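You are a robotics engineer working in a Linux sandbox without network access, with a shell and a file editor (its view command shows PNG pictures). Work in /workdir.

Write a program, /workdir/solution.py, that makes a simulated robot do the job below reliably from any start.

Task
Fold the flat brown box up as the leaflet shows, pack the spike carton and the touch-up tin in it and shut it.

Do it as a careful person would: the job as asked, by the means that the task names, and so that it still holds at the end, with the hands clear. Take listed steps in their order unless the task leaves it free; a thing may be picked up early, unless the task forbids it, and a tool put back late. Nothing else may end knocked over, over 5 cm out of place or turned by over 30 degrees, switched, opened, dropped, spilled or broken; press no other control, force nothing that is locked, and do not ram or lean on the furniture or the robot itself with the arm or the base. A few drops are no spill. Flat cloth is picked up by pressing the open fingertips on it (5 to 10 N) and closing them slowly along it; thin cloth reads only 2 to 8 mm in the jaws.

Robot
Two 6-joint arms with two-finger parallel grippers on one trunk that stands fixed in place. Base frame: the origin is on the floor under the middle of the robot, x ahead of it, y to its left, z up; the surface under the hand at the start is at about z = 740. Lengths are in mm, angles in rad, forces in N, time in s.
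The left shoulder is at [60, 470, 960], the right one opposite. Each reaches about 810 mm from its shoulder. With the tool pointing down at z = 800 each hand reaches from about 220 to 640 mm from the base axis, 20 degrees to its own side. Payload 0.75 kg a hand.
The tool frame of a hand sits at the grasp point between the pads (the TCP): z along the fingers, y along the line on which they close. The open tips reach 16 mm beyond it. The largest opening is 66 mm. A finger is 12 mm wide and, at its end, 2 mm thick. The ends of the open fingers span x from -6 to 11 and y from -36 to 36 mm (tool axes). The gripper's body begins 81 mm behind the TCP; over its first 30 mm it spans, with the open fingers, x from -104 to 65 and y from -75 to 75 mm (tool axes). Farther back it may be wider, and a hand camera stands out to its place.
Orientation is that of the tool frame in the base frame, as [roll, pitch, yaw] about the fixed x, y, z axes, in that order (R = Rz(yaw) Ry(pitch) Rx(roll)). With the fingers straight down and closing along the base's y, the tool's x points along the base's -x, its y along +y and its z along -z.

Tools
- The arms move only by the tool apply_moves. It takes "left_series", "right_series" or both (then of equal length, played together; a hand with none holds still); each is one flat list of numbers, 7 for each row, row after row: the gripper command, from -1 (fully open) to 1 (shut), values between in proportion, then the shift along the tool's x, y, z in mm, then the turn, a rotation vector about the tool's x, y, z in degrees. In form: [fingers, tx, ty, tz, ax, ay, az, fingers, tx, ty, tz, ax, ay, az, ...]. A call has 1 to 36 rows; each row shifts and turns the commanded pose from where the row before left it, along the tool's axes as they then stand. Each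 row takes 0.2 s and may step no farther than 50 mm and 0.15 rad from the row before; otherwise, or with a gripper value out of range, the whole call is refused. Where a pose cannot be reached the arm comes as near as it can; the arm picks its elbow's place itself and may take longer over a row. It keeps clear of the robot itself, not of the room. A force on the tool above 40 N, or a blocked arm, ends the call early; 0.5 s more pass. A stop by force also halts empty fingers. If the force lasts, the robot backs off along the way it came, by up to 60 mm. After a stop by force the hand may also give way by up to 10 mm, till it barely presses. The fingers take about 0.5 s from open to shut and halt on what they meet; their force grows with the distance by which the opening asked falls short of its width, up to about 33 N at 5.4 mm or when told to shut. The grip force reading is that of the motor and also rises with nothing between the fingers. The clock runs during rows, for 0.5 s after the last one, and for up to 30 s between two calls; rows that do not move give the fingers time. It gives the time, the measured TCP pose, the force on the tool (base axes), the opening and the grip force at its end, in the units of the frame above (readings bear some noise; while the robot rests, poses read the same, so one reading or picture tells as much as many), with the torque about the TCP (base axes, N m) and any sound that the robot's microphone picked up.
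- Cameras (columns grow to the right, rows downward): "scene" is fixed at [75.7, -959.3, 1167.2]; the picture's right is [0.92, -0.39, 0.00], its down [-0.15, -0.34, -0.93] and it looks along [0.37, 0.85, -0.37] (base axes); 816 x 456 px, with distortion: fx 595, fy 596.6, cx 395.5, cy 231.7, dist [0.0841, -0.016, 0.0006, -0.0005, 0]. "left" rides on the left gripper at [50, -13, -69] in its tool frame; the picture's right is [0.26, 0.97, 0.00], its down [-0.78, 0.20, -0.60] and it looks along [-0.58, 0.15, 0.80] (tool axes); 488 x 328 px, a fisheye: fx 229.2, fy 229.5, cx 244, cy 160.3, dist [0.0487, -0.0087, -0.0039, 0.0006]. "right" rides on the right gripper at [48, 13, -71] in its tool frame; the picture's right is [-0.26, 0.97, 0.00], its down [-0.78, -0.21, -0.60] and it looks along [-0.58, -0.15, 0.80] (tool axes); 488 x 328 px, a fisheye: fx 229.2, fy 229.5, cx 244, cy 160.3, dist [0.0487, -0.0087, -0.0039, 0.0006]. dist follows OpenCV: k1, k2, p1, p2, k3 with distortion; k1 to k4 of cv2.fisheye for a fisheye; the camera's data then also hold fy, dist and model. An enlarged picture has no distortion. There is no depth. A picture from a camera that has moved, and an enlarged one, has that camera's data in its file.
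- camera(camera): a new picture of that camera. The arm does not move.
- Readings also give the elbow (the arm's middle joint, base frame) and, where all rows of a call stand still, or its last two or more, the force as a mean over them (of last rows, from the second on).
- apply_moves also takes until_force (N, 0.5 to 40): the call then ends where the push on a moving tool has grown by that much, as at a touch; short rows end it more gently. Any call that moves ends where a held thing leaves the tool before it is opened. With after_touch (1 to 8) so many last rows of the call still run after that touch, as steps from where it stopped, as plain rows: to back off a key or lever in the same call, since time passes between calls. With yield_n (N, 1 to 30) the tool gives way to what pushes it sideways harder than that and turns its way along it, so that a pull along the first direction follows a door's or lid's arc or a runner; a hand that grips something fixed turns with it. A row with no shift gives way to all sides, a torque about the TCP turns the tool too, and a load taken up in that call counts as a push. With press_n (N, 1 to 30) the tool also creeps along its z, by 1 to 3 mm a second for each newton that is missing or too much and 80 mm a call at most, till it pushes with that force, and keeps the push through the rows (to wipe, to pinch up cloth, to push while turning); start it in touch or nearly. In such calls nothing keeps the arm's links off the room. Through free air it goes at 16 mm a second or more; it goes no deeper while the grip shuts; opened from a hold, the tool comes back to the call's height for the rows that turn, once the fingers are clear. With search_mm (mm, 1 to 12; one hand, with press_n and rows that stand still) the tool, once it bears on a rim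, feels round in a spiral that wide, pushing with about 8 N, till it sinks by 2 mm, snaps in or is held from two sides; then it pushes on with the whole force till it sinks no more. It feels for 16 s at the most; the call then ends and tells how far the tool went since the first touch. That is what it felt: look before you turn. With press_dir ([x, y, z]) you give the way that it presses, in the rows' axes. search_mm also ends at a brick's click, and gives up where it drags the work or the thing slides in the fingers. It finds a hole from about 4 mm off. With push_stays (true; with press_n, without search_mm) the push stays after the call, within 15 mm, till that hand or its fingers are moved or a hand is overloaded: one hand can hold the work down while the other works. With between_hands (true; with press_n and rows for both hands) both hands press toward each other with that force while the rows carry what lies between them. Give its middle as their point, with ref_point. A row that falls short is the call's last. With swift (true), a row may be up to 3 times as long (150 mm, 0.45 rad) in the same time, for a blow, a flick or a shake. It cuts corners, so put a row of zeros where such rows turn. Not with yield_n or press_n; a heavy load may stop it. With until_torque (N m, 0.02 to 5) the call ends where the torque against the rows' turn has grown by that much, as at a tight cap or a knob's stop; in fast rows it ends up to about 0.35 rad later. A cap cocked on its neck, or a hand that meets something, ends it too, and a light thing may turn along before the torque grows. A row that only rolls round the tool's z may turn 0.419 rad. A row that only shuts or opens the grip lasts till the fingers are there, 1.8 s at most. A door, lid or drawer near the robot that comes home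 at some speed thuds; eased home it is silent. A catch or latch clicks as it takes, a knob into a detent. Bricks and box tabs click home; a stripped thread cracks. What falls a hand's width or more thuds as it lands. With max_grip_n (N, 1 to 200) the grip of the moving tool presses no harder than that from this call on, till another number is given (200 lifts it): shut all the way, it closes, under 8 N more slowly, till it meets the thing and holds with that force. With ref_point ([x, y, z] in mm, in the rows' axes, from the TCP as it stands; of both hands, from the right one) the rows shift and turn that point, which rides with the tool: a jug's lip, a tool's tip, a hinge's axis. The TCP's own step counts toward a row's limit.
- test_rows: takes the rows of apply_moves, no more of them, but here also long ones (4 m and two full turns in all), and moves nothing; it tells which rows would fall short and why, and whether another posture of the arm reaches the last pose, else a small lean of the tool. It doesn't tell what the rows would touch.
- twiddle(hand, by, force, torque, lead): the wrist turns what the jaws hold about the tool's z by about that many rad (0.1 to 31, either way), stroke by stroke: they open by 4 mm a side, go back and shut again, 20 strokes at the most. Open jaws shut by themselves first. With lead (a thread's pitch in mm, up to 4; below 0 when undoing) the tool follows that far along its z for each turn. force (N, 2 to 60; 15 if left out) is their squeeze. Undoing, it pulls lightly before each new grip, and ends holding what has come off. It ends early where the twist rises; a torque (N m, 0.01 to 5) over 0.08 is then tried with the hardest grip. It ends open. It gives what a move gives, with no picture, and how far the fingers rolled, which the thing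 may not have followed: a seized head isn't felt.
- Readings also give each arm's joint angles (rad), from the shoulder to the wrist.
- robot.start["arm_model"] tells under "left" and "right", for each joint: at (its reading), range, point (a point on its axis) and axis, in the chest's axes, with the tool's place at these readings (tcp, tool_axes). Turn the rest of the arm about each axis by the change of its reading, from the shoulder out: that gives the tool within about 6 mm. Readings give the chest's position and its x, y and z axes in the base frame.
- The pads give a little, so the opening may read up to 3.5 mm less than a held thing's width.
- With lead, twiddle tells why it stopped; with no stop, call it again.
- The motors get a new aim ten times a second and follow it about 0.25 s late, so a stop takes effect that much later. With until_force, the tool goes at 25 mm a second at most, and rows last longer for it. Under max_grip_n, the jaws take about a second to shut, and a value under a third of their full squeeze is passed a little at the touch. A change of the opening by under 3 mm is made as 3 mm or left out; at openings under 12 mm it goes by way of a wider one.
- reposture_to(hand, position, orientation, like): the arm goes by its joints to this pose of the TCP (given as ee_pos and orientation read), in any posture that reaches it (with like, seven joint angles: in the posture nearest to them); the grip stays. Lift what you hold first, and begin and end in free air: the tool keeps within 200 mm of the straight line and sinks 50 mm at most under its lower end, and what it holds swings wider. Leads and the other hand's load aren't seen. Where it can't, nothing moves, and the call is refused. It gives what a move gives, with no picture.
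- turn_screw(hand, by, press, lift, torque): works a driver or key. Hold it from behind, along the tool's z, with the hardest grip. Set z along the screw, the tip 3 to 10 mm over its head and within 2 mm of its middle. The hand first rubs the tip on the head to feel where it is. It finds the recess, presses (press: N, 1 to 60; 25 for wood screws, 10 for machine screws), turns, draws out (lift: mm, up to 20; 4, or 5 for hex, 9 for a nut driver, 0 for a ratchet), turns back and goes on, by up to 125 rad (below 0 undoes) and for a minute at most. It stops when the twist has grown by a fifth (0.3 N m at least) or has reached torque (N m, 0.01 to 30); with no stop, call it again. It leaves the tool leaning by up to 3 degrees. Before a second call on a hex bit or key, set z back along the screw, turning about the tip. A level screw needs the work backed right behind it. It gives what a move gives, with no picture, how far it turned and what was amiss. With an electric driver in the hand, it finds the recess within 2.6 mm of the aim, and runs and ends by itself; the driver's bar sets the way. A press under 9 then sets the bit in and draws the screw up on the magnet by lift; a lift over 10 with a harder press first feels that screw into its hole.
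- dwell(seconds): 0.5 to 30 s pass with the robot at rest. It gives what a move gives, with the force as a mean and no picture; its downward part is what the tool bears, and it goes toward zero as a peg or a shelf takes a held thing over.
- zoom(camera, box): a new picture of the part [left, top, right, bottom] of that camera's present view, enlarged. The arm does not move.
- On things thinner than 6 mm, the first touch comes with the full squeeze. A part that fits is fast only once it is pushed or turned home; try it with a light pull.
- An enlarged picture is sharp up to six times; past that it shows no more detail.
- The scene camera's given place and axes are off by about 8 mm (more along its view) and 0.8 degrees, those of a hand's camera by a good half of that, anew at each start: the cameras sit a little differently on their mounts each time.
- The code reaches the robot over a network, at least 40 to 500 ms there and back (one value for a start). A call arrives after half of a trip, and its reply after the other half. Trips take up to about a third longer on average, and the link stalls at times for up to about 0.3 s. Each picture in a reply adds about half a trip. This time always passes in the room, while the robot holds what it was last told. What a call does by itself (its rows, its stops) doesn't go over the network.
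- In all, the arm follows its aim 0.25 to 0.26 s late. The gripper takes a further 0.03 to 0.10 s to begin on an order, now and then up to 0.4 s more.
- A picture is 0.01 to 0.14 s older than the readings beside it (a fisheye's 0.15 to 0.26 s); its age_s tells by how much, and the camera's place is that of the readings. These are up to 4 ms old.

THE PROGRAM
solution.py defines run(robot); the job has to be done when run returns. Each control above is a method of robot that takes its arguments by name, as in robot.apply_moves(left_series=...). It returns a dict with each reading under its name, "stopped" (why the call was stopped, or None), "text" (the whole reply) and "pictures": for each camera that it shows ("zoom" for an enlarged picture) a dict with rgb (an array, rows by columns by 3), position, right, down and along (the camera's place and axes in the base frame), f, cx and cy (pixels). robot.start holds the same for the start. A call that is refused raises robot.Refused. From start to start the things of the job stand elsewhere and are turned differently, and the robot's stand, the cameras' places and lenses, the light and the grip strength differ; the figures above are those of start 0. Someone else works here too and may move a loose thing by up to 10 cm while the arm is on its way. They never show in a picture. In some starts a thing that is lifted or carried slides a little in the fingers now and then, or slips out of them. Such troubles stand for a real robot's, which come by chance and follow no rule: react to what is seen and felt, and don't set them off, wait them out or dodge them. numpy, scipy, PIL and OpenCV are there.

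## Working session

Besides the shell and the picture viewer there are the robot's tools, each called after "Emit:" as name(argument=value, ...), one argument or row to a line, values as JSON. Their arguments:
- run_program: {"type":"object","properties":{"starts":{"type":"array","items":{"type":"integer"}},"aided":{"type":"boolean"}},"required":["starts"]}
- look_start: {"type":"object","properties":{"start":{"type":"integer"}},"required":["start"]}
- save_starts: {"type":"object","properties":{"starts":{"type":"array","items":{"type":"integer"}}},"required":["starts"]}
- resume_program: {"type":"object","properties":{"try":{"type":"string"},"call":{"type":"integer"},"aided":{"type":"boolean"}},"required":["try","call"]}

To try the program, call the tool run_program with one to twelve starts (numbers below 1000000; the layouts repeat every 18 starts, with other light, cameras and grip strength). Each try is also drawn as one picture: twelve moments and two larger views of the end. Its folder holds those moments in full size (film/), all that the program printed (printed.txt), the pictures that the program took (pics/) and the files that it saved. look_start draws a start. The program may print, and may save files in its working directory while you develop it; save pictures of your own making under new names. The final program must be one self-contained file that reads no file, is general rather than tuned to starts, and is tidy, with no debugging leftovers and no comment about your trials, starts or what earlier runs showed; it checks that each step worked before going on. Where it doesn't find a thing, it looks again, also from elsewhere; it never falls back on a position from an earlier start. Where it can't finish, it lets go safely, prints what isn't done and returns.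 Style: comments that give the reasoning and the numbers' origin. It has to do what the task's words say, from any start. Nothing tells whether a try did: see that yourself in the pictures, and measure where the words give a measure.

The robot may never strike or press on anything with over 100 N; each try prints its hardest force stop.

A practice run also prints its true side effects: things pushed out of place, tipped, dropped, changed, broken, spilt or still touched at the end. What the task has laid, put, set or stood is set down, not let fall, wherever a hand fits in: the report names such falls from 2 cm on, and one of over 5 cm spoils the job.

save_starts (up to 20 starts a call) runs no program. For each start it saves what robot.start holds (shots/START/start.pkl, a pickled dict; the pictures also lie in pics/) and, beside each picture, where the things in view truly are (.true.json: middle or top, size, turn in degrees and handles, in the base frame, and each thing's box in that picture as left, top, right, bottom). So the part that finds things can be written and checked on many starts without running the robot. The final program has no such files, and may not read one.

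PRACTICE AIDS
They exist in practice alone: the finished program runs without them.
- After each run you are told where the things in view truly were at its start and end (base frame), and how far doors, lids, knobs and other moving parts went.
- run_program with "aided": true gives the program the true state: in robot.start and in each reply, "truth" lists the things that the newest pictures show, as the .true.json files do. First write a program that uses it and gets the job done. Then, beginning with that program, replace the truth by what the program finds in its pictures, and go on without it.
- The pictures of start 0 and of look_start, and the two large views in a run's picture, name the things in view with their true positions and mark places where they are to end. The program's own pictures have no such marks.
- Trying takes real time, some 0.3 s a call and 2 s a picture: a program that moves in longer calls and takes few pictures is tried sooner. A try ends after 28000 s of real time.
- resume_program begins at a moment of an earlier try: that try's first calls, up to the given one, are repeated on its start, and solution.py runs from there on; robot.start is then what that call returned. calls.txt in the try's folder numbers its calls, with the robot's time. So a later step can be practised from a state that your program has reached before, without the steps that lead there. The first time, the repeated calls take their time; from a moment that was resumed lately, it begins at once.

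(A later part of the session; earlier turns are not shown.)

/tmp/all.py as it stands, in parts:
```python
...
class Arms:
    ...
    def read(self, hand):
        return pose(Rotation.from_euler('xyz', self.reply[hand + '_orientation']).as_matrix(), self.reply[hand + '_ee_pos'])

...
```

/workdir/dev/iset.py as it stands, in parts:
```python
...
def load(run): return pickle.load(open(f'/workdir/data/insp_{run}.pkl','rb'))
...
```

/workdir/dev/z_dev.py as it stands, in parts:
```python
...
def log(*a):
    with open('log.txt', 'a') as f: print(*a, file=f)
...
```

```bash
cd /workdir; cat > /tmp/fr.py <<'P'
import pickle,glob,re,sys
import numpy as np
rows=[]
for d in sorted(glob.glob('runs/08[3-9]_*')+glob.glob('runs/09[0-8]_*')):
    try: txt=open(d+'/log.txt').read(); rec={e['n']:e for e in pickle.load(open(d+'/rec.pkl','rb'))}; st=pickle.load(open(d+'/states.pkl','rb'))
    except Exception: continue
    m=re.search(r'==== front wall .*?(?=\n\d+ ====|\Z)',txt,re.S)
    if not m or 'FAULT' in m[0]: continue
    L=re.findall(r'\n(\d+) \. (\w)\(([-\d,]+)\)\(([-\d,]+)\) w\d+ f\(([-\d,]+)\)',m[0])
    if len(L)<13: continue
    A=lambda k:rec[int(L[k][0])]['angles']
    at=lambda what:next((st[n]['T'] for n in sorted(st) if st[n]['what'].startswith(what)),None)
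    sd=lambda T:'%.0f,%.0f'%(T['right side']['now'],T['left side']['now']) if T else '-'
    s=lambda k:'%.0f,%.0f'%(A(k)['side+'],A(k)['side-']); e=lambda k:'%.0f,%.0f'%(A(k)['front ear+'],A(k)['front ear-'])
    rows.append((round(A(9)['top']),d[5:].replace('start',''),L[0][1],'sides: pre-ears',sd(at('back ear')),'pre-fe',sd(at('front ear')),'pre-prise',sd(at('front bent')),'pre-front',sd(at('front wall')),'k5',s(5),'k6',s(6),'k7',s(7),'| ears k0',e(0),'k5',e(5),'k6',e(6),'k7',e(7),'k8',e(8)))
rows.sort()
for r in rows[:7]+rows[7::5]: print(*[x for x in r if x not in ('sides: pre-ears','pre-fe','pre-prise','pre-front','k5','k6','k7','k8')])
P
python3 /tmp/fr.py
```

```text
49 084_49 L 86,95 87,88 87,90 85,89 82,85 82,85 82,85 | ears k0 81,81 89,89 96,101 104,114 104,114
61 087_59 L 92,95 91,88 88,90 85,89 83,85 83,85 82,84 | ears k0 80,81 90,90 102,108 107,118 109,117
62 089_75 L 92,95 91,87 90,87 86,88 84,85 84,84 84,84 | ears k0 80,80 90,90 103,104 108,110 108,110
63 083_12 L 92,95 90,88 90,89 86,89 84,85 84,85 84,85 | ears k0 81,81 89,90 99,101 106,110 106,110
64 092_1004 L 93,95 92,87 90,90 86,88 84,85 84,85 84,85 | ears k0 81,80 90,90 104,106 107,108 105,107
71 089_84 L 92,95 90,87 90,90 86,90 85,87 85,87 85,87 | ears k0 82,83 90,90 91,90 92,91 94,93
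74 084_41 L 92,95 92,88 91,89 87,89 85,85 85,85 85,85 | ears k0 82,81 90,90 96,97 103,105 104,106
74 089_85 L 92,95 91,88 91,88 87,89 85,86 85,86 85,85 | ears k0 82,81 89,89 91,90 97,98 101,103
76 085_25 L 91,95 91,88 90,89 85,90 83,86 83,86 83,86 | ears k0 80,82 89,89 91,90 92,95 96,103
77 083_17 L 94,95 91,88 90,89 87,90 85,87 85,87 85,87 | ears k0 82,83 90,90 91,90 92,91 93,92
77 092_1011 L 93,95 90,88 90,89 86,89 84,86 84,86 84,85 | ears k0 80,81 90,90 96,98 100,104 103,107
79 084_44 R 94,92 87,91 89,90 90,86 86,84 86,84 86,84 | ears k0 82,81 89,89 90,91 94,93 96,95
80 087_64 R 95,93 89,91 88,90 90,87 87,85 87,85 86,85 | ears k0 83,81 90,90 91,91 95,93 95,94
82 089_83 R 95,93 89,91 87,91 90,86 88,84 88,84 87,84 | ears k0 84,81 90,90 90,91 93,93 93,94
84 087_54 L 94,94 91,89 91,89 87,90 85,87 85,87 85,86 | ears k0 82,83 90,90 91,90 92,93 94,94
85 089_79 L 91,95 91,87 90,90 86,90 84,86 84,86 84,86 | ears k0 81,82 89,89 91,91 96,101 96,102
```

```bash
cd /workdir; python3 - <<'P'
import pickle,re
import numpy as np
for d in '092_start1004','089_start75','089_start83':
    txt=open(f'runs/{d}/log.txt').read(); rec={e['n']:e for e in pickle.load(open(f'runs/{d}/rec.pkl','rb'))}
    m=re.search(r'(\d+) ==== front bent .*?(?=\n(\d+) ====|\Z)',txt,re.S); print(d,m[1],m[2])
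    print('\n'.join(l[:140] for l in m[0].split('\n') if re.match(r'\d+ (plan|grip|raised|down|held)',l)))
    print([(n,round(rec[n]['angles']['side+'],1),round(rec[n]['angles']['side-'],1)) for n in range(int(m[1]),int(m[2])) if n in rec])
P
```

```text
092_start1004 232 253
232 plan m=34 left along(-58,-82) side0 flip1 | 
237 grip R(-84,-28,34)(1,2,-1) w2 f(2,3,5) | box(362,-4,-179)d(1,-1,-1)
238 raised L(-59,-170,21)(1,-1,-2) w66 f(4,-2,2) R(-83,-26,55)(2,-1,-4) w2 f(-9,-6,-4) | BW=-4 L=2 S-=88 T=6 box(360,-3,-179)d(2,-2,0)
241 down L(-62,-142,22)(-2,1,-1) w66 f(2,-2,3) R(-83,-26,34)(2,4,0) w2 f(-1,0,13) | FW=9 WT=5 IW=4 BW=0 L=0 T=0 box(360,-6,-179)d(0,3,0)
246 held L(-61,-102,82)(-1,3,3) w66 f(-2,0,-5) R(-83,-26,34)(2,4,-1) w2 f(0,1,14) | FW=49
[(233, 89.9, 90.4), (235, 89.9, 90.4), (236, 89.9, 90.4), (237, 89.9, 89.2), (238, 89.9, 87.5), (239, 89.9, 87.2), (240, 89.9, 87.9), (241, 89.9, 88.2), (242, 89.9, 88.1), (243, 88.9, 88.1), (244, 87.8, 87.7), (245, 86.4, 87.8), (246, 86.3, 88.0), (247, 86.3, 88.3), (248, 86.3, 88.4), (249, 86.3, 88.4), (250, 86.3, 88.4)]
089_start75 180 201
180 plan m=33 left along(-58,-82) side0 flip1 | 
185 grip R(-85,-29,33)(0,1,-2) w2 f(0,1,3) | 
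186 raised L(-60,-170,23)(0,-1,-1) w66 f(4,-3,3) R(-82,-28,57)(3,-3,-2) w2 f(-8,-7,-5) | BW=-4 L=2 T=6 box(367,-1,-179)d(3,-3,-1)
189 down L(-61,-143,23)(-1,0,0) w66 f(2,-3,1) R(-85,-25,33)(0,5,0) w2 f(4,5,13) | FW=9 WT=5 IW=4 BW=0 L=0 T=0 box(369,-6,-179)d(-2,6,0)
194 held L(-61,-103,83)(-1,2,3) w66 f(-1,0,-5) R(-86,-25,33)(-1,5,0) w2 f(3,4,12) | FW=47
[(181, 89.7, 86.7), (183, 89.7, 86.7), (184, 89.7, 86.7), (185, 89.7, 88.5), (186, 89.7, 87.5), (187, 89.7, 87.5), (188, 89.7, 87.7), (189, 89.7, 88.5), (190, 89.7, 88.4), (191, 89.0, 88.3), (192, 87.8, 87.4), (193, 86.3, 87.5), (194, 86.2, 87.6), (195, 86.2, 88.0), (196, 86.2, 88.5), (197, 86.2, 88.5), (198, 86.2, 88.5)]
089_start83 234 255
234 plan m=35 right along(58,-82) side0 flip-1 | 
239 grip L(85,-30,33)(0,0,-2) w2 f(-8,7,1) | S+=89 box(375,-23,1)d(2,-2,1)
240 raised R(59,-169,22)(-1,-1,-1) w66 f(-4,-3,2) L(88,-26,56)(3,-1,-3) w2 f(9,-7,-3) | BW=-4 L=2 T=6 box(380,-22,1)d(5,0,0)
243 down R(62,-142,24)(2,1,0) w66 f(-4,-3,2) L(86,-22,30)(1,8,0) w2 f(-3,5,13) | FW=8 WT=5 IW=4 BW=0 L=0 T=0 box(376,-15,0)d(-3,8,-1)
248 held R(60,-101,82)(0,4,3) w66 f(0,-1,-5) L(86,-23,31)(2,7,0) w2 f(-3,5,13) | FW=48 S-=86
[(235, 87.1, 90.8), (237, 87.1, 90.8), (238, 87.1, 90.8), (239, 89.2, 90.8), (240, 88.4, 90.8), (241, 88.4, 90.7), (242, 87.8, 90.7), (243, 90.2, 90.6), (244, 89.9, 90.1), (245, 88.9, 89.1), (246, 88.6, 87.8), (247, 89.1, 86.3), (248, 89.6, 86.2), (249, 89.9, 86.2), (250, 90.0, 86.2), (251, 90.0, 86.2), (252, 90.0, 86.2)]
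```

```bash
cd /workdir; ls; wc -l src/*.py; cat dev/final.sh; cat dev/mk.sh
```

```text
__pycache__
data
dev
pics
runs
shots
solution.py
src
start0
   125 src/a_maths.py
    85 src/b_arm.py
   138 src/c_motion.py
   100 src/d_blank.py
   112 src/e_vision.py
   267 src/f_plan.py
   130 src/g_sight.py
   108 src/g_sight2.py
    98 src/h_items.py
   162 src/i_plan2.py
   318 src/j_worker.py
   333 src/k_job.py
    75 src/l_run.py
  2051 total
#!/bin/bash
# final.sh: the clean program -> solution.py
cd /workdir; python3 - <<'P'
import glob,re
s=''.join(open(f).read() for f in sorted(glob.glob('src/[a-z]_*.py')))
s=s.replace("    def note(self, *words):\n        pass\n\n","")
s=re.sub(r"except (\w+) as trouble:\n( +)self\.note\([^\n]*\n(?!\2)",r"except \1:\n\2pass\n",s)
s=re.sub(r"(?m)^ +self\.note\(.*\n","",s)
assert 'note(' not in s
open('solution.py','w').write(s)
P
python3 -m py_compile solution.py; wc solution.py
#!/bin/bash
# mk.sh ["python for CFG.update(...)"] [extra dev file]: src/* plus dev parts -> solution.py
cd /workdir; cat src/[a-z]_*.py dev/z_dev.py dev/x3.py $2 > solution.py; echo "CFG.update($1)" >> solution.py; python3 -m py_compile solution.py
```

```bash
cd /workdir; cat src/k_job.py
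```

```text
# ---------------------------------------------------------------- the job, step by step

# Too little force on the holding finger lets the blank slip; too much, with the joints' friction, passes the
# robot's limit of 40 N. So each new try at a step takes another.
HOLDS = 21, 24, 18, 22, 20, 24, 19, 22


class Job(Worker):
    """A crease keeps about 0.6 of the angle to which it is bent and held for 3 s, so all are bent too far."""

    def begin(self):
        """Finds the flat blank, the items and the free bench. End for end the blank looks much alike, so both ways are fitted."""
        for shift in SHIFTS:
            views = self.survey(shift)
            if self.bench is None:
                for h in HANDS:
                    self.sight.mount([view for view in views if view.name == h])
                grid = np.arange(260, 620, 25), np.arange(-350, 251, 25), np.arange(0, 360, 12)
                place = search_box(views[:4] + views[-1:], self.angles, *grid)
                other_way = place_of(on_table(*place) @ MIDDLE @ on_table(0, 0, 180) @ inv(MIDDLE))
                fit = self.best_fit(views, [(self.angles, place), (self.angles, other_way)])
                self.note('look', 'survey', fit)
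                if fit.share < 0.65:
                    continue
                self.sight.accept(fit, views)
            self.find_items(views)
            if self.bench is None:
                self.bench, self.fixtures = bench_map(views, np.vstack([xf(self.B, card({}, above=-9)), self.things()]))
                self.sight.chart = self.bench
            if len(self.items) == 2:
                break
        if self.bench is None:
            raise Trouble('the flat box is not to be seen')

    def ready(self, plan, where, need):
        """The plan for a step; unless it has that margin where the box lies, the box is moved to its station."""
        for slides in range(6):
            if where != 'shut' and self.angles['back'] < 10:
                self.make_room(where)
            m, how = plan(self.B, self.angles, self.things())
            to = keeping_off(self.fixtures, self.B, self.angles, station(where, self.B))
            if m >= need and apart(self.B, to, 200, 20) < 1 or apart(self.B, to, 8, 2.5) < 1 or slides == 5:
                break
            self.slide(to) if self.angles['back'] < 10 else self.lower(to)
        self.note('plan', m, how)
        if not how:
            raise Trouble('out of reach')
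        return how

    def feel_bench(self, hand, at, out, tilt):
        """Sets the outer fingertip on the bench and takes the height from that."""
        self.go({hand: self.aim(hand)}, press=4, hold=12)
        at.level += self.tip(hand)[2] - tip_of(at(out, 0, tilt)[0])[2]
        self.note('level', at.level)

    def fold(self, name, where, force, presses, peak=135):
        """Folds a side, a wing or the flap up.

        No fingertip gets under flat card. Pushed hard at the edge it holds by friction, though, and lifts
        the panel far enough for the crease to keep a bend. Then it goes behind and sweeps the panel over."""
        hand, at, holder = self.ready(partial(plan_fold, name=name, bench=self.bench), where, 12 if 'side' in name else 6)
        other, out, r = OTHER[hand], at.out, at.depth
        self.reach({hand: at(r + 12, 18), other: (rise(holder, 22), SHUT)}, hand)
        ears = {ear + name[-1]: -41 for ear in ('front ear', 'back ear') if name.startswith('side')}
        self.expected = {name: 0.65 * peak + 6 * bool(presses), **ears}
        self.hold(other, HOLDS[self.tried])
        if self.angles[name] < 10:
            self.feel_bench(hand, at, r, 12)
            self.go({hand: at(r - 1, 0)}, press=3, push={hand: -0.45 * force * out}, step=1.5, hold=2)
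            at.level += self.tip(hand)[2] - tip_of(at(r, 0)[0])[2]
            self.note('edge', hand)
            self.go({hand: at(r - 3, 0), other: self.aim(other)}, step=0.5, hold=1,
                    push={hand: -force * out, other: self.arms.force(other) + 0.5 * force * out})
            self.note('push', hand)
            lift = ((2, 4), (5, 5), (8, 6), (11, 7), (14, 8), (17, 9), (20, 9), (24, 9), (28, 9), (33, 9), (39, 8), (46, 6))
            self.go({hand: [at.arc(angle, r - inward, 2) for angle, inward in lift]}, step=2.6, hold=3,
                    push={hand: -force * (cs(35)[0] * out + cs(35)[1] * UP) + 5 * UP})
            self.note('lifted', hand)
            self.go({hand: at.arc(50, r + 2, 4)}, push={hand: -2 * out}, step=2)
            self.go({hand: at(r + 14, 30)}, push={hand: NO_FORCE}, step=10, free=True)
        self.go({hand: at(r + 10, 5)}, step=10)
        self.note('set', hand)
        r -= 14
        self.go({hand: [at.arc(angle, r) for angle in range(15, 76, 10)]}, push={hand: -4 * out}, step=10)
        # Past the upright the jaws close, so that the inner finger stays off the card.
        sweep = [at.arc(angle, r, 0, np.interp(angle, [75, 135], [12, 30]), np.interp(angle, [85, 125], [OPEN, 25]))
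                 for angle in range(85, peak + 1, 10)]
        self.go({hand: sweep}, push={hand: -5 * unit(UP + out)}, step=10, hold=0 if presses else 18)
        self.note('over', hand)
        for newtons, rows in presses:
            self.go({hand: [self.aim(hand)] * 3}, press=newtons, along=-UP - 0.5 * out, hold=rows)
            self.note('pressed', hand)
        self.go({hand: sweep[:0:-1]}, push={hand: NO_FORCE}, step=5)
        # Once let go, a box that lies on its lid may rock back onto its floor and lift the lid 150 mm.
        self.go({hand: [at(26, r + 4), at(36, r + 4), at(36, 75)]}, step=10, free=True)
        if not ears:
            self.go({hand: self.over(hand, at(36, 170)[0], self.things(), 90)}, step=20)
        self.release(other)
        self.inspect()

    def ear(self, name):
        """Pushing an ear would bend the side instead, so the jaws take it and turn it about its crease."""
        # With less margin the holding hand leans on the ears that stand already, and bends them back out.
        hand, grip, holder = self.ready(partial(plan_ear, name=name), 'ears', 12)
        other, start = OTHER[hand], float(np.clip(self.angles[name], -27, 90))
        self.reach({hand: (grip(start, 0), OPEN), other: (rise(holder, 22), SHUT)}, hand)
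        self.expected = {name: 80, 'side' + name[-1]: 90}
        self.hold(other, 15)
        start = max(start, -6)
        self.go({hand: [(grip(max(start - 12, self.angles[name]), 0), 30), (grip(start, 0), SHUT)]}, hold=2)
        self.note('grip', hand)
        self.go({hand: [grip(angle, 3 * (angle > 60)) for angle in np.arange(141, start, -7)[::-1]]}, turn=8, hold=22)
        self.note('over', hand)
        self.go({hand: [grip(angle, 6) for angle in range(134, 83, -7)] + [26]}, turn=8, hold=2)
        self.release(other)
        self.inspect()

    def prise(self):
        """Gives the front wall its first bend.

        With three creases in a row it would buckle under a push that is hard enough to lift it by friction.
        So one hand lifts the tray while the other puts a fingertip under the edge."""
        hand, at, grip = self.ready(plan_prise, 'ears', 6)
        other = OTHER[hand]
        self.reach({hand: at(116, 14, 36), other: (rise(grip, 30), 40)}, hand)
        self.expected = {'front': 23, 'top': 0, 'inner': 0}
        self.go({other: grip}, step=10, free=True)
        self.go({other: SHUT}, hold=2)
        self.note('grip', other)
        self.go({hand: at(114, 4, 36), other: about(np.array([0, 200.0, 0]), rot([1, 0, 0], -6)) @ grip}, step=5, free=True)
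        self.note('raised', hand, other)
        self.go({hand: at(88, 4, 36)}, step=8)
        self.note('under', hand)
        self.go({other: grip}, step=5)
        self.go({other: [self.aim(other)] * 3}, press=10, hold=4)
        self.note('down', hand, other)
        self.trace(hand, [at(*key, 36) for key in ((82, 16), (74, 32), (63, 47), (50, 60))], push={hand: 2 * (UP - at.out)}, step=4)
        self.go({hand: self.aim(hand)}, hold=10)
        self.note('held', hand, other)
        self.go({hand: [at(*key, 36) for key in ((74, 32), (90, 16), (122, 14))]}, push={hand: NO_FORCE}, step=10)
        self.go({other: [self.aim(other)] * 3 + [40]}, push={other: NO_FORCE}, hold=2)
        self.inspect()

    def front(self):
        """Raises the front wall and rolls the inner wall over the ears and down.

        Of two creases in a row, the one that breaks first takes all the bend. The wall top's has to be
        that one, or the inner wall comes down short of its slots."""
        hand, at, holder = self.ready(plan_front, 'ears', 6)
        other, out, self.arms.heard = OTHER[hand], at.out, ''
        keys = lambda *each: [at(*key) for key in each]
        beyond = 110 * cs(min(self.angles['front'], 50))[0] + 21        # the outer finger passes the wall's free end
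        self.reach({hand: at(beyond + 2, 14, 30), other: (rise(holder, 22), SHUT)}, hand)
        self.expected = {'front': 90, 'top': 80, 'inner': 100, 'front ear+': 90, 'front ear-': 90}
        self.hold(other, 20)
        if self.angles['top'] < 35:
            self.go({hand: at(beyond, 6, 30)}, free=True)
            self.trace(hand, keys((84, 7, 30), (68, 17, 30), (50, 30, 28), (33, 50, 24, 60), (20, 72, 22, 50), (4, 80, 20, 45)),
                       push={hand: -3 * out}, step=6)
            self.trace(hand, keys((-6, 80, 20, 45), (-14, 77, 20, 45), (-22, 72, 20, 45)), push={hand: -7 * out - 3 * UP}, step=4)
            self.trace(hand, keys((-28, 64, 20, 45), (-30, 57, 20, 45)), push={hand: -2 * out - 8 * UP}, step=4, hold=4)
            self.trace(hand, keys((-20, 56, 20, 45), (-10, 56, 20, 45)), push={hand: 2 * out - 8 * UP}, step=4, hold=6)
            self.go({hand: keys((0, 75, 20, 45), (25, 95, 20, 45), (25, 115, 20, 45), (85, 105, 40, 50))}, push={hand: NO_FORCE}, step=14)
        self.go({hand: keys((95, 60, 40, 50), (90, 37, 40, 50))}, step=14)
        self.note('back', hand)
        # One fingertip raises the front wall while the other rolls the inner wall down; then both pinch.
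        self.trace(hand, [at(away, 36, 40, 50) for away in (30, 18, 9)], push={hand: -3 * out - UP}, step=6)
        self.trace(hand, keys((7, 34, 30, 50), (6, 31, 20, 50)), push={hand: -2 * out - 4 * UP}, step=4, turn=4)
        self.trace(hand, keys((4, 26, 12, 42), (3, 18, 5, 36), (3, 10, 0, 32), (3, 9, 0, 25)), push={hand: -out - 4 * UP}, step=3, turn=4)
        self.go({hand: keys((3, 10, 0, 20), (2, 11, 0, 14), (2, 12, 0, SHUT))}, push={hand: NO_FORCE}, hold=5)
        self.note('pinch', hand)
        self.go({hand: SHUT}, hold=2, max_grip_n=14)
        self.note('eased', hand)
        # Sliding down the pinched wall, the inner finger drags the tabs into their slots.
        for newtons, rows in (10, 4), (18, 8):
            self.go({hand: [self.aim(hand)] * 3}, press=newtons, hold=rows)
            self.note('drag', hand)
        self.go({hand: [self.aim(hand)] * 3}, push={hand: NO_FORCE})
        self.go({hand: 40}, hold=3, max_grip_n=200)
        self.note('open', hand)
        self.release(other)
        self.inspect()

    def lock(self):
        """Presses the wall top level with the flank of the shut fingers, so that the tabs click home.

        If that brings no click, the inner wall is rolled down once more."""
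        if self.tried == 2 and not self.clicked():
            self.front()
        hand, at = self.ready(plan_lock, 'ears' if self.angles['back'] < 10 else 'shut', 6)
        self.reach({hand: (at(-60, 72), SHUT), OTHER[hand]: (self.aside(OTHER[hand]), OPEN)}, hand)
        for newtons, rows in (3, 14), (8, 6), (14, 6), (19, 10):
            self.go({hand: [self.aim(hand)] * 3}, press=newtons, hold=rows)
            self.note('press', hand)
            if self.tip(hand)[2] < WALL - 15:
                raise Trouble('the front wall gave way')
        self.release(hand)
        self.pressed = True
        self.angles.update(dict.fromkeys(('front', 'top', 'inner', 'front ear+', 'front ear-'), 90))
        self.inspect()

    def clicked(self):
        return self.arms.heard.count('click') >= 2

    def tip_tray(self):
        """Bends the back wall's crease: the wall is held down and the tray is tipped up against it.

        The box then rests on its lid, so that wings and flap can be folded on the bench. If the tray
        has not come up, a back ear may jut over the wall and jam it, so both are bent in once more."""
        flat = self.angles['floor'] + self.angles['back'] < 10
        if flat and self.tried % 3 == 1:
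            for tag in sides(self.B):
                self.ear('back ear' + tag)
        # Any margin is too little for a flat tray: it has to go to the station now, while two hands can slide it.
        hand, R, holder = self.ready(plan_tip, 'lid', 99 if flat else 6)
        other, first = OTHER[hand], self.angles['floor'] + self.angles['back']
        at = lambda out: pose(R, on_front(first, out) - TIP * R[:, 2])
        inward = lambda tray: np.array([0, cs(tray)[0], -cs(tray)[1]])
        self.reach({hand: (at(20), SHUT), other: (rise(holder, 22), SHUT)}, hand, other)
        self.expected, self.pressed = {'floor': 36, 'back': 0, 'lid': 0, 'front': 90}, False
        self.hold(other, 18)
        self.go({hand: at(3)}, step=5, free=True)
        self.go({hand: [self.aim(hand)] * 3}, press=5, along=inward(first), hold=4)
        trays = [first] + [tray for tray in range(15, 91, 15) if tray > first + 5] + [90, 75, 60, 45]
        for start, end in zip(trays, trays[1:]):
            # The push leads the wall's normal by 12 degrees, lest the fingertip slide off; 9 N would spring the wall open.
            lead = (start + end) / 2 + 12
            self.go({hand: moved(self.aim(hand), on_front(end) - on_front(start))}, press=6 if end >= start else 3, step=5,
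                    along=inward(lead), push={hand: 1.5 * (end > start) * inward(lead - 90)}, hold=15 * (start == end))
            self.note('tray', hand, float((self.tip(hand) - on_front(end)) @ inward(end)))
            if (self.tip(hand) - on_front(end)) @ inward(end) > 20:
                raise Trouble('the fingertip has slid off the wall')
        self.go({hand: moved(self.aim(hand), -42 * inward(45))}, push={hand: NO_FORCE}, step=8)
        self.release(other)
        self.inspect()

    def lower(self, to=None):
        """Takes the tray by a side wall, lays it down, which raises the lid, and moves the box if need be."""
        change = np.eye(4) if to is None else inv(self.B) @ to
        plan = plan_lower(self.B, self.angles, self.things(), change)[1]
        if not plan:
            raise Trouble('the tray is out of reach')
        (hand, grip), tray = plan, self.angles['floor']
        at = lambda angle: placed({'floor': angle})['floor'] @ grip
        self.reach({hand: (at(tray) @ pose(np.eye(3), [0, 0, -35]), 50), OTHER[hand]: (self.aside(OTHER[hand]), OPEN)}, hand)
        self.expected = {'floor': 0, 'back': self.angles['back'] + 0.9 * tray, 'front': self.angles['front']}
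        self.go({hand: at(tray)}, step=10, free=True)
        self.go({hand: SHUT}, hold=3)
        self.note('grip', hand)
        self.trace(hand, [at(share * tray) for share in (0.67, 0.33, 0) if tray > 3], step=8, turn=4, free=True)
        if to is not None:
            self.go({hand: change @ at(0)}, step=8, turn=3, free=True)
            self.items.update({name: to @ inv(self.B) @ T for name, T in self.items.items() if self.in_tray(name)})
            self.sight.suppose(self.B @ change)
        self.go({hand: 40}, hold=3)
        self.inspect(10, 4)

    def pack(self, name):
        """The carton goes lengthwise to one side, the tin beside it, both well behind where the flap tucks in."""
        if name not in self.items:
            raise Trouble(f'the {name} is not to be seen')
        # Someone may have pushed the item under the raised lid; then the box is drawn off it and it is put elsewhere.
        if self.under_lid(name) or self.tried % 3 == 2 and not self.in_tray(name):
            self.lower(station('flap', self.B))
            self.recover()
            self.make_room('shut')
        self.ready(partial(plan_pack, name=name, start=self.items[name], carton=self.items[CARTON]), 'shut', 3)
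        self.carry(name, berths(self.B, name, self.items[CARTON]))

    def packed(self, name):
        """An item that has slipped and fallen into the box, or lies near a wall, is laid anew if it can be taken."""
        strict = self.tried < 3
        if name not in self.items or strict and self.laid != name:
            return False
        x, y, _ = xf(inv(self.B) @ self.items[name], ITEM_POINTS[name]).T
        return max(abs(x).max() - 71, abs(y - 10).max() - 60) < (0 if strict else 18)

    def shut(self):
        """One hand brings the lid over from behind; the other keeps the box from sliding, then tucks the flap in."""
        rear, fork_at, bar = self.ready(plan_shut, 'shut', 8)
        hand = OTHER[rear]
        self.reach({rear: (fork_at(on_lid(self.angles['back'], 0, 135) + [0, 30, -20]), OPEN), hand: (bar(-107, 42, 45), SHUT)}, hand)
        self.expected = {'back': 88, 'lid': 95, 'flap': 85}
        self.go({hand: bar(-87, 42, 45)}, step=5, free=True)
        self.note('ready', hand, rear)
        closing = (45, 7, 135), (60, 8, 130), (74, 9, 120), (86, 11, 85), (90, 16, 65), (90, 28, 62), (90, 42, 60)
        self.go({rear: [fork_at(on_lid(*key)) for key in closing]}, step=6, hold=3, free=True)
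        self.note('close', rear)
        self.go({rear: [fork_at(on_lid(90, lid, 58)) for lid in (52, 63)]}, step=3, hold=6, free=True)
        self.note('close', rear)
        top, forward = self.aim(rear), np.array([0.0, -1, 0])
        tuck = lambda lid, flap: bar(*on_flap(lid, flap)[1:], 45)
        self.go({hand: [bar(-110, 50, 45), bar(-112, 122, 45), tuck(62, min(self.angles['flap'], 65) - 25)]}, step=10, free=True)
        self.note('up', hand, rear)
        # The fingertip stays on one spot of the flap while the lid comes down; a sliding one would jam it.
        for lid, flap, force in (62, 75, 1), (62, 92, 3), (64, 108, 5), (69, 110, 5), (74, 110, 5), (78, 108, 5):
            lower = rise(top, 51 * (np.tan(np.radians(90 - lid)) - np.tan(np.radians(28))))
            self.go({hand: tuck(lid, flap), rear: lower}, push={hand: -force * forward, rear: force * forward}, step=3, hold=1, free=True)
            self.note('tuck', hand, rear)
        self.go({hand: bar(-86, 66, 45), rear: self.aim(rear)}, push={hand: NO_FORCE, rear: NO_FORCE}, step=4)
        self.note('let go', hand, rear)
        self.go({hand: [bar(-102, 80, 45), bar(-102, 115, 35), bar(-47, 110, 20)]}, step=12, free=True)
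        self.go({hand: bar(-47, 80, 20)}, step=6)
        for newtons in 3, 6:
            self.go({hand: [self.aim(hand)] * 3}, press=newtons, hold=14)
            self.note('press', hand)
        self.go({rear: moved(self.aim(rear), [0, 40, 50])}, push={rear: NO_FORCE}, step=8)
        self.release(hand)
        self.inspect(10, 4)

    def steps(self):
        """(what, whether it is done, how), in the leaflet's order."""
        a = self.angles
        (near, far), home = sides(self.B), station('shut', self.B)
        # Near its shoulder the arm is stiffer, and needs less force asked of it.
        for tag, where, force in (near, 'near side', 13), (far, 'far side', 15):
            yield where, lambda: a['side' + tag] > 90.5 - 1.5 * self.tried, partial(self.fold, 'side' + tag, where, force, ((12, 4), (18, 32)))
        for name in 'back ear' + near, 'back ear' + far, 'front ear' + near, 'front ear' + far:
            yield name, lambda: a[name] > 68, partial(self.ear, name)
        yield 'front bent', lambda: a['front'] > 10, self.prise
        yield 'front wall', lambda: a['front'] > 75 and a['top'] + a['inner'] > 160, self.front
        yield 'tabs', lambda: self.pressed and (self.clicked() or self.tried > 3), self.lock
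        yield 'back wall', lambda: a['floor'] + a['back'] > 30 - 2 * self.tried, self.tip_tray
        for name in 'wing' + near, 'wing' + far:
            yield name, lambda: a[name] > 86, partial(self.fold, name, 'lid', 14, ((6, 4), (9, 16)))
        yield 'flap', lambda: a['flap'] > 50 - 10 * self.tried, partial(self.fold, 'flap', 'flap', 14, (), 105)
        yield 'lid up', lambda: a['floor'] < 8 and apart(self.B, home, 40, 10) < 1, partial(self.lower, home)
        yield 'front wall again', lambda: a['front'] > 75, self.front
        yield 'tabs again', lambda: self.pressed, self.lock
        for name in CARTON, TIN:
            yield name, lambda: self.packed(name), partial(self.pack, name)
        yield 'lid shut', lambda: a['back'] + a['lid'] > 175 and a['flap'] > 45, self.shut
```

```bash
cd /workdir; cat src/j_worker.py src/l_run.py
```

```text
# ---------------------------------------------------------------- looking and getting about

NO_FORCE = np.zeros(3)


class Worker:
    """What all steps share: the state of the box, looking, moving between places, holding the card down."""

    def __init__(self, robot):
        self.arms = Arms(robot)
        self.sight = Sight(robot, self.arms)
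        self.go, self.aim, self.tip = self.arms.go, self.arms.aim, self.arms.tip
        self.angles, self.expected = dict.fromkeys(PANELS, 0.0), {}     # as last seen; as the step under way should leave them
        self.items, self.fixtures, self.bench = {}, np.zeros((0, 3)), None
        self.tried, self.pressed, self.laid = 0, False, None

    @property
    def B(self):
        return self.arms.frame

    def note(self, *words):
        pass

    def things(self, but=None):
        """Points of all that stands on the bench beside the box."""
        return np.vstack([self.fixtures] + [xf(T, ITEM_POINTS[name]) for name, T in self.items.items() if name != but])

    def guesses(self):
        """How the box may stand: as the step under way should leave it, or as it was.

        Once the back wall's crease is bent, it may also have rocked from its floor onto its lid, or back."""
        guesses = [{**self.angles, **self.expected}] * bool(self.expected) + [dict(self.angles)]
        return guesses + [{**a, 'floor': a['back'], 'back': a['floor']} for a in guesses if 10 < a['floor'] + a['back'] < 60]

    def obstacles(self, but=None):
        return np.vstack([xf(self.B, card(angles)) for angles in (self.angles, self.guesses()[0])] + [self.things(but)])

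    # ---- looking

    def survey(self, shift):
        """Both hands look from high above the bench, and so does the scene camera."""
        views, points = [], self.obstacles() + 25 * UP
        for tip, toward, tilt, closing in SURVEY:
            goals = {}
            for h, flip in zip(HANDS, np.array([[1, 1, 1], [1, -1, 1]])):
                T = tip_pose((tip + shift) * flip + TABLE * UP, lean(toward * flip[:2], tilt), closing * flip[[1, 0, 2]])
                goals[h] = self.over(h, inv(self.B) @ T, points, 250), OPEN
            self.go(goals, swing=True, step=40, hold=1)
            views += [self.sight.view(h) for h in HANDS]
        return views + [self.sight.view('scene')]

    def best_fit(self, views, starts):
        """The best fit of the box near any of these (angles, place)."""
        fits = []
        for angles, place in starts:
            grid = [value + np.arange(-3, 4) * step for value, step in zip(place, (10, 10, 3))]
            self.sight.expect(search_box(self.sight.placed(views, self.sight.x), angles, *grid), 20, 5)
            fits.append(self.sight.fit(views, angles, FAR))
        return max(fits, key=lambda fit: fit.share)

    def find_items(self, views):
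        """Searches the whole bench. An item that does not show keeps its last place, but only as one to keep clear of."""
        found = {name: locate_item(views, name) for name in (CARTON, TIN)}
        self.note('items', *found.values())
        self.items.update({name: T for name, T in found.items() if T is not None})

    def glance(self, hand):
        """One picture brings the box's place and that hand's errors up to date."""
        views = [self.sight.view(hand)]
        self.sight.loosen(1, 0.3)
        fit = self.sight.fit(views, self.angles)
        self.note('look', hand, fit)
        if fit.count > 20 and fit.share < 0.72 - 0.04 * self.tried or apart(self.B, on_table(*fit.x[BOX]), 14, 4) > 1:
            raise Trouble('the box is not where it was')
        self.sight.accept(fit, views)

    def measure(self, views, reaches):
        """Finds the box's place and the angles in doubt; all angles, if those don't explain the pictures.

        A right model has 0.85 of its outline found or more, one that is 20 mm off about half."""
        guesses = self.guesses()
        fit = max((self.sight.fit(views, angles, reaches) for angles in guesses), key=lambda fit: fit.share)

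        def reading(names):
            likeness = Likeness(self.sight.placed(views, fit.x), on_table(*fit.x[BOX]), self.bench)
            return self.sight.fit(views, likeness.best_angles(guesses, names), start=fit.x)

        unsure = {name for guess in guesses for name in PANELS if name in self.expected or guess[name] != self.angles[name]}
        if unsure:
            fit = reading(unsure)
        if fit.share < 0.8:
            self.note('look', 'first', fit)
            fit = max(fit, reading(PANELS), key=lambda each: each.share - 0.15 * (each is not fit))
        self.note('look', 'all', fit)
        if fit.share < 0.7 or fit.count < 100:
            raise Trouble('the box is not where it was')
        self.sight.accept(fit, views)
        self.angles.update({name: float(angle) if abs(angle) > 2.5 else 0.0 for name, angle in fit.angles.items()})
        self.expected = {}

    def inspect(self, mm=4.0, deg=1.5):
        """Looks at what came of a step, from both ends of the box, which shows between the open fingers.

        mm, deg: how far the box may be from where it is thought to be."""
        where = placed(self.guesses()[0])
        middle = np.mean([xf(where[name], SPREAD[name]).mean(0) for name in self.expected or ['floor']], 0)
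        x, y = np.clip(xf(self.B, [0, middle[1], 0])[:2], (350, -110), (420, 110))
        points, goals = self.obstacles(), {}
        for hand, side in zip(HANDS, (1, -1)):
            T = inv(self.B) @ tip_pose([x, y + 165 * side, TABLE + 160], -UP, [side, 0, 0])
            goals[hand] = self.over(hand, T, points, 130), OPEN
        self.travel(goals, 25)
        views = [self.sight.view(name) for name in (*HANDS, 'scene')]
        self.sight.loosen(mm, deg)
        self.measure(views, FAR if mm > 8 else NEAR)
        self.watch(views)

    def watch(self, views):
        """Whether someone has moved an item, by up to 100 mm. From afar its place is good to about 15 mm only."""
        found = {name: locate_item(views, name, T[:3, 3], 112) for name, T in self.items.items()}
        found = {name: T for name, T in found.items() if T is not None and np.linalg.norm((T - self.items[name])[:2, 3]) > 22}
        self.note('moved' if found else '', *found, *found.values())
        self.items.update(found)
        return bool(found)

    # ---- moving

    def aside(self, hand):
        """A place out of the other hand's way."""
        side = 1 if hand == 'left' else -1
        return inv(self.B) @ tip_pose([370, 330 * side, TABLE + 190], lean([1, 0], 5), [140 * side, 310, 0])

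    def over(self, hand, T, points, within):
        """The pose T, lifted clear of what stands within that distance, and drawn in if that is out of reach."""
        tip = tip_of(self.B @ T)
        top = points[np.linalg.norm(points[:, :2] - tip[:2], axis=1) < within, 2].max(initial=TABLE + 25)
        inward = self.B[:3, :3].T @ unit((SHOULDER[hand] - tip) * [1, 1, 0])
        tries = [moved(rise(T, max(0, top + 40 - tip[2])), k * inward) for k in range(0, 61, 10)]
        return max(tries, key=lambda P: min(ease(hand, self.B @ P), 4))

    def clearance(self, way, openings, points):
        """The least margin along a list of poses for both hands, which are passed by the joints."""
        worst = 99.0
        for a, b in zip(way, way[1:]):
            balls = {}
            for h in HANDS:
                ends = joints(h, self.B @ a[h]), joints(h, self.B @ b[h])
                balls[h] = body(h, np.array([tool_at(h, q) for q in np.linspace(*ends, 9)[1:]]), openings[h])
                if a[h] is not b[h]:
                    worst = min(worst, room(balls[h]).min(), gap(balls[h], points).min(), balls[h][:, 0, 2].min() - TABLE - 30)
            worst = min(worst, *(gap(left, right) - 5 for left, right in zip(*balls.values())))
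        return worst

    def travel(self, goals, higher=0):
        """Lifts the hands and swings them over their goals, which are (pose, opening)."""
        points, here = self.obstacles() + higher * UP, {h: self.aim(h) for h in HANDS}
        openings = {h: goals[h][1] if h in goals else self.arms.opening[h] for h in HANDS}
        mix = lambda left, right: {'left': left['left'], 'right': right['right']}
        best = -999.0, None
        for within in 90, 250:
            a, b, c = ({h: self.over(h, where(h), points, within) if h in goals else here[h] for h in HANDS}
                       for where in (here.get, lambda h: goals[h][0], self.aside))
            for way in [a, b], [a, mix(b, a), b], [a, mix(a, b), b], [a, mix(c, a), mix(c, b), b], [a, mix(a, c), mix(b, c), b], [a, c, b]:
                if best[0] < 8:
                    best = max(best, (self.clearance(way, openings, points), way), key=lambda entry: entry[0])
        self.note('travel', best[0])
        first, *rest = best[1]
        if any(apart(first[h], here[h], 1, 1) > 1 for h in goals):
            self.go({h: first[h] for h in goals}, push=dict.fromkeys(goals, NO_FORCE), step=20)
        self.go({h: [(poses[h], openings[h]) for poses in rest] for h in goals}, swing=True, step=40, hold=1)

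    def reach(self, goals, *eyes):
        """Travels, looks with these hands' cameras to aim anew, and lowers the hands onto their goals."""
        self.travel({h: (T, OPEN if h in eyes else opening) for h, (T, opening) in goals.items()})
        for hand in eyes:
            self.glance(hand)
        self.go({h: [opening] * 2 * (opening != self.arms.opening[h]) + [T] for h, (T, opening) in goals.items()}, step=20, free=True)

    def settle(self, hand, T):
        """Goes to T and corrects till the fingertips are within 2 mm of it."""
        for _ in range(4):
            self.go({hand: T}, step=12, hold=1, free=True)
            if np.linalg.norm((self.tip(hand) - tip_of(T)) * [1, 1, 0.4]) < 2:
                break

    def hold(self, hand, force):
        """Comes down gently, then presses the card onto the bench."""
        self.go({hand: self.aim(hand)}, press=3, hold=6)
        self.go({hand: [self.aim(hand)] * 6}, press=force, hold=6)
        self.note('hold', hand)

    def release(self, hand):
        """Takes off the sideways push first and the weight slowly, or the fingertip would drag the card."""
        self.go({hand: [self.aim(hand)] * 2}, push={hand: self.arms.force(hand) * UP})
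        self.go({hand: [rise(self.aim(hand), z) for z in (1, 2, 3, 4, 6, 8)]}, push={hand: NO_FORCE})
        self.go({hand: rise(self.aim(hand), 30)}, step=10, free=True)

    def trace(self, hand, keys, **options):
        """One call for each key pose, so that the card has time to give."""
        for key in keys:
            self.go({hand: key}, **options)
            self.note('.', hand)

    # ---- moving the box and the items

    def slide(self, to):
        """Presses on the flat card with 8 N a hand, at which the fingertips just hold, and takes it along."""
        plan = plan_slide(self.B, self.angles, self.things(), to, self.bench)[1]
        if not plan:
            raise Trouble('the box is out of reach')
        (spots, to), B = plan, self.B
        self.note('slide', place_of(to), *[spot[:2] for spot, _ in spots.values()])
        at = lambda h, P: inv(B) @ pose(spots[h][1], xf(P, spots[h][0]) - TIP * spots[h][1][:, 2])
        self.reach({h: (rise(at(h, B), 12), SHUT) if h in spots else (self.aside(h), OPEN) for h in HANDS}, next(iter(spots)))
        if not self.tried and self.watch([self.sight.view(name) for name in (*HANDS, 'scene')]):
            raise Trouble('an item has been moved')
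        self.go({h: self.aim(h) for h in spots}, press=3, hold=5)
        self.go({h: [self.aim(h)] * 3 for h in spots}, press=8, hold=4)
        off = {h: np.r_[(self.tip(h) - tip_of(at(h, B)))[:2], (self.aim(h) - at(h, B))[2, 3]] for h in spots}
        for shares in (0.17, 0.33), (0.5, 0.67), (0.83, 1):
            self.go({h: [moved(at(h, gliding(B, to, share)), off[h]) for share in shares] for h in spots},
                    push={h: 3 * unit(tip_of(at(h, to)) - tip_of(at(h, B)) + 1e-6) for h in spots}, step=8, press=8)
            self.note('slid', *spots)
        lag = {h: (tip_of(self.aim(h)) - self.tip(h)) * [1, 1, 0] for h in spots}
        if max(map(np.linalg.norm, lag.values())) > 4:
            self.go({h: moved(self.aim(h), lag[h]) for h in spots}, step=4, hold=2, press=8)
        here = {h: moved(self.aim(h), self.tip(h) - tip_of(self.aim(h))) for h in spots}
        self.go({h: [rise(here[h], z) for z in (2, 4, 8)] for h in spots}, push=dict.fromkeys(spots, NO_FORCE), step=14)
        self.go({h: rise(here[h], 40) for h in spots}, step=14, free=True)
        self.sight.suppose(self.B @ inv(B) @ to)
        self.inspect(15, 5)

    def in_tray(self, name):
        return abs((inv(self.B) @ self.items[name])[:2, 3]).max() < 75

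    def under_lid(self, name):
        x, y, _ = xf(inv(self.B) @ self.items[name], ITEM_POINTS[name]).T
        return self.angles['back'] > 10 and ((abs(x) < 100) & (y > 85) & (y < 245)).any()

    def see_item(self, name, hand, within):
        """Looks for an item near its last place with a hand's camera."""
        found = locate_item([self.sight.view(hand)], name, self.items[name][:3, 3], within)
        self.note('item', name, found)
        if found is None:
            raise Trouble(f'the {name} is not where it was')
        moved_by, self.items[name] = np.linalg.norm((found - self.items[name])[:2, 3]), found
        return moved_by

    def carry(self, name, targets):
        """Takes an item to one of the targets (base frame) and sets it down."""
        width = ITEM_WIDTH[name]
        for _ in range(3):
            plan = plan_carry(name, self.items[name], targets, self.obstacles(name))[1]
            if not plan or self.under_lid(name):
                raise Trouble(f'the {name} is out of reach')
            hand, grip, way = plan
            self.note('carry', name, hand, place_of(way[-1]))
            # From any higher, a leaning hand would have the item beyond the rim of its picture.
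            above = inv(self.B) @ rise(way[0] @ grip, 65)
            self.travel({hand: (above, OPEN), OTHER[hand]: (self.aside(OTHER[hand]), OPEN)})
            self.settle(hand, above)
            before = self.items[name]
            if self.see_item(name, hand, 120) < 15 and (name == TIN or apart(before, self.items[name], 99, 8) < 1):
                break
        change = lambda: self.items[name] @ inv(before) if name == CARTON else pose(np.eye(3), (self.items[name] - before)[:3, 3])
        over = lambda: rise(inv(self.B) @ change() @ way[0] @ grip, 36)
        # The jaws have only 6 mm to spare on either side, so the hand looks again from close by.
        self.settle(hand, over())
        if self.see_item(name, hand, 30) > 15:
            raise Trouble(f'the {name} has moved')
        self.settle(hand, over())
        tools = [inv(self.B) @ T @ grip for T in [change() @ way[0], change() @ way[1], *way[2:]]]
        self.go({hand: rise(tools[0], 4)}, step=6, hold=1)
        # The fingertips feel for what the item lies on, and close just above that.
        self.go({hand: self.aim(hand)}, press=3, hold=6)
        self.note('felt', hand)
        if self.tip(hand)[2] > tip_of(tools[0])[2] + 9:
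            raise Trouble(f'a finger has landed on the {name}')
        self.go({hand: rise(self.aim(hand), 1)}, push={hand: NO_FORCE})
        self.go({hand: SHUT}, hold=2, max_grip_n=20)
        self.note('grip', hand)
        if abs(self.arms.width(hand) - width + 1) > 4:
            raise Trouble(f'the {name} is not in the jaws')
        # A press may leave the command 10 mm too deep. The lift measures that, before the item can drag anything along.
        self.go({hand: tools[1]}, step=12, hold=1, carrying=True, free=True)
        self.note('lift', hand)
        self.go({hand: tools[2:-1]}, step=20, carrying=True, free=True)
        self.note('there', hand)
        self.items[name] = way[-1]
        self.go({hand: rise(tools[-1], 3)}, step=8, carrying=True)
        self.go({hand: self.aim(hand)}, press=3, hold=5, carrying=True)
        self.note('down', hand)
        self.go({hand: [min(width + 10, OPEN)] * 2}, push={hand: NO_FORCE}, max_grip_n=200)
        self.laid = name
        self.go({hand: rise(self.aim(hand), 80)}, step=12, hold=1)
        self.see_item(name, hand, 60)

    def make_room(self, first):
        """Parks the items where they are out of the way of the box at this station and at all later ones."""
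        slack = slack_chart(taken_up(self.B, first))
        for name in self.items:
            now = on_bench(slack, xf(self.items[name], ITEM_POINTS[name])).min()
            if now > 3 or self.in_tray(name):
                continue
            # The fingers need room beside each item, and the chart is good to about 10 mm.
            others = [slack_chart(xf(T, ITEM_POINTS[other])) - 8 for other, T in self.items.items() if other != name]
            space = np.min([slack] + others, 0)
            space[self.bench < 12] = -999
            best = now - 8, None
            for score, place in parking_places(name, self.items[name], space)[:6]:
                targets = [place, place @ pose(rot(UP, 180), 0)] if name == CARTON else [place]
                if score > best[0] and on_bench(slack, xf(place, ITEM_POINTS[name])).min() > now + 8:
                    m = plan_carry(name, self.items[name], targets, self.obstacles(name))[0]
                    best = max(best, (score + 3 * min(m - 4, 0), targets), key=lambda entry: entry[0])
            if best[1]:
                self.note('park', name, best[0], float(now))
                self.carry(name, best[1])

    # ---- the whole job

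    def stand_clear(self):
        """Sets down what is carried, opens the jaws on any card, and draws the fingers back the way they point."""
        for h in sorted(HANDS, key=lambda h: -self.tip(h)[2]):
            try:
                if self.arms.opening[h] == SHUT and self.arms.width(h) > 1:
                    for newtons in (6, 4) * (self.arms.width(h) > 40):
                        self.go({h: self.aim(h)}, press=newtons, hold=30)
                    self.go({h: min(self.arms.width(h) + 24, OPEN)}, push={h: NO_FORCE}, hold=2, max_grip_n=200)
                back = 40 * (self.tip(h)[2] < 190)
                self.go({h: self.aim(h) @ pose(np.eye(3), [0, 0, -back])}, push={h: NO_FORCE}, step=6, max_grip_n=200)
            except Trouble as trouble:
                print(f'The {h} hand could not be drawn back: {trouble}')
        # Card that was let go halfway may have sprung up 100 mm higher than it stood before.
        self.travel({h: (self.aside(h), OPEN) for h in HANDS}, 100)

    def recover(self):
        """Finds the box and the items anew, ever farther from where the box was, and reads how it stands."""
        last = place_of(self.B)
        for k in range(len(SHIFTS)):
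            try:
                self.stand_clear()
                views = self.survey(SHIFTS[(self.tried + k) % len(SHIFTS)])
                self.find_items(views)
                grid = [value + np.arange(-6 - 4 * k, 7 + 4 * k) * step for value, step in zip(last, (25, 25, 10))]
                starts = [(angles, place) for angles in self.guesses() for place in (last, search_box(views, angles, *grid))]
                fit = self.best_fit(views, starts)
                self.note('look', 'survey', fit)
                # With its angles wrong, even a box that is rightly placed shows little more than a third of its outline.
                if fit.share > 0.5 - 0.1 * k:
                    self.sight.suppose(on_table(*fit.x[BOX]))
                    return self.inspect(10 + 5 * k, 4)
            except MISHAPS as trouble:
                print(f'Looking again from elsewhere: {trouble}')
        raise Trouble('the box is not to be seen')

    def achieve(self, what, done, how):
        """Tries a step till it is seen to be done."""
        why = None
        for self.tried in range(len(HOLDS)):
            if done():
                return
            if why:
                print(f'Once more, {what}: {why}')
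            why = 'it did not come out right'
            self.note('step', how)
            try:
                how()
            except MISHAPS as trouble:
                self.note('trouble', trouble)
                why = trouble
                self.recover()
        if not done():
            raise Trouble(why)

    def work(self):
        """Does the job, and says what is left if it can't."""
        what, steps = 'finding the box', self.steps()
        try:
            self.begin()
            for what, done, how in steps:
                self.achieve(what, done, how)
            print('The box is packed and shut' + ('.' if self.clicked() else ', but its tabs were not heard to click.'))
        except MISHAPS as trouble:
            print(f'Stopped: {trouble}. Not done:', ', '.join([what] + [step[0] for step in steps]))
        try:
            self.stand_clear()
        except Trouble as trouble:
            print(f'The hands could not be taken aside: {trouble}')


def run(robot):
    Job(robot).work()
```

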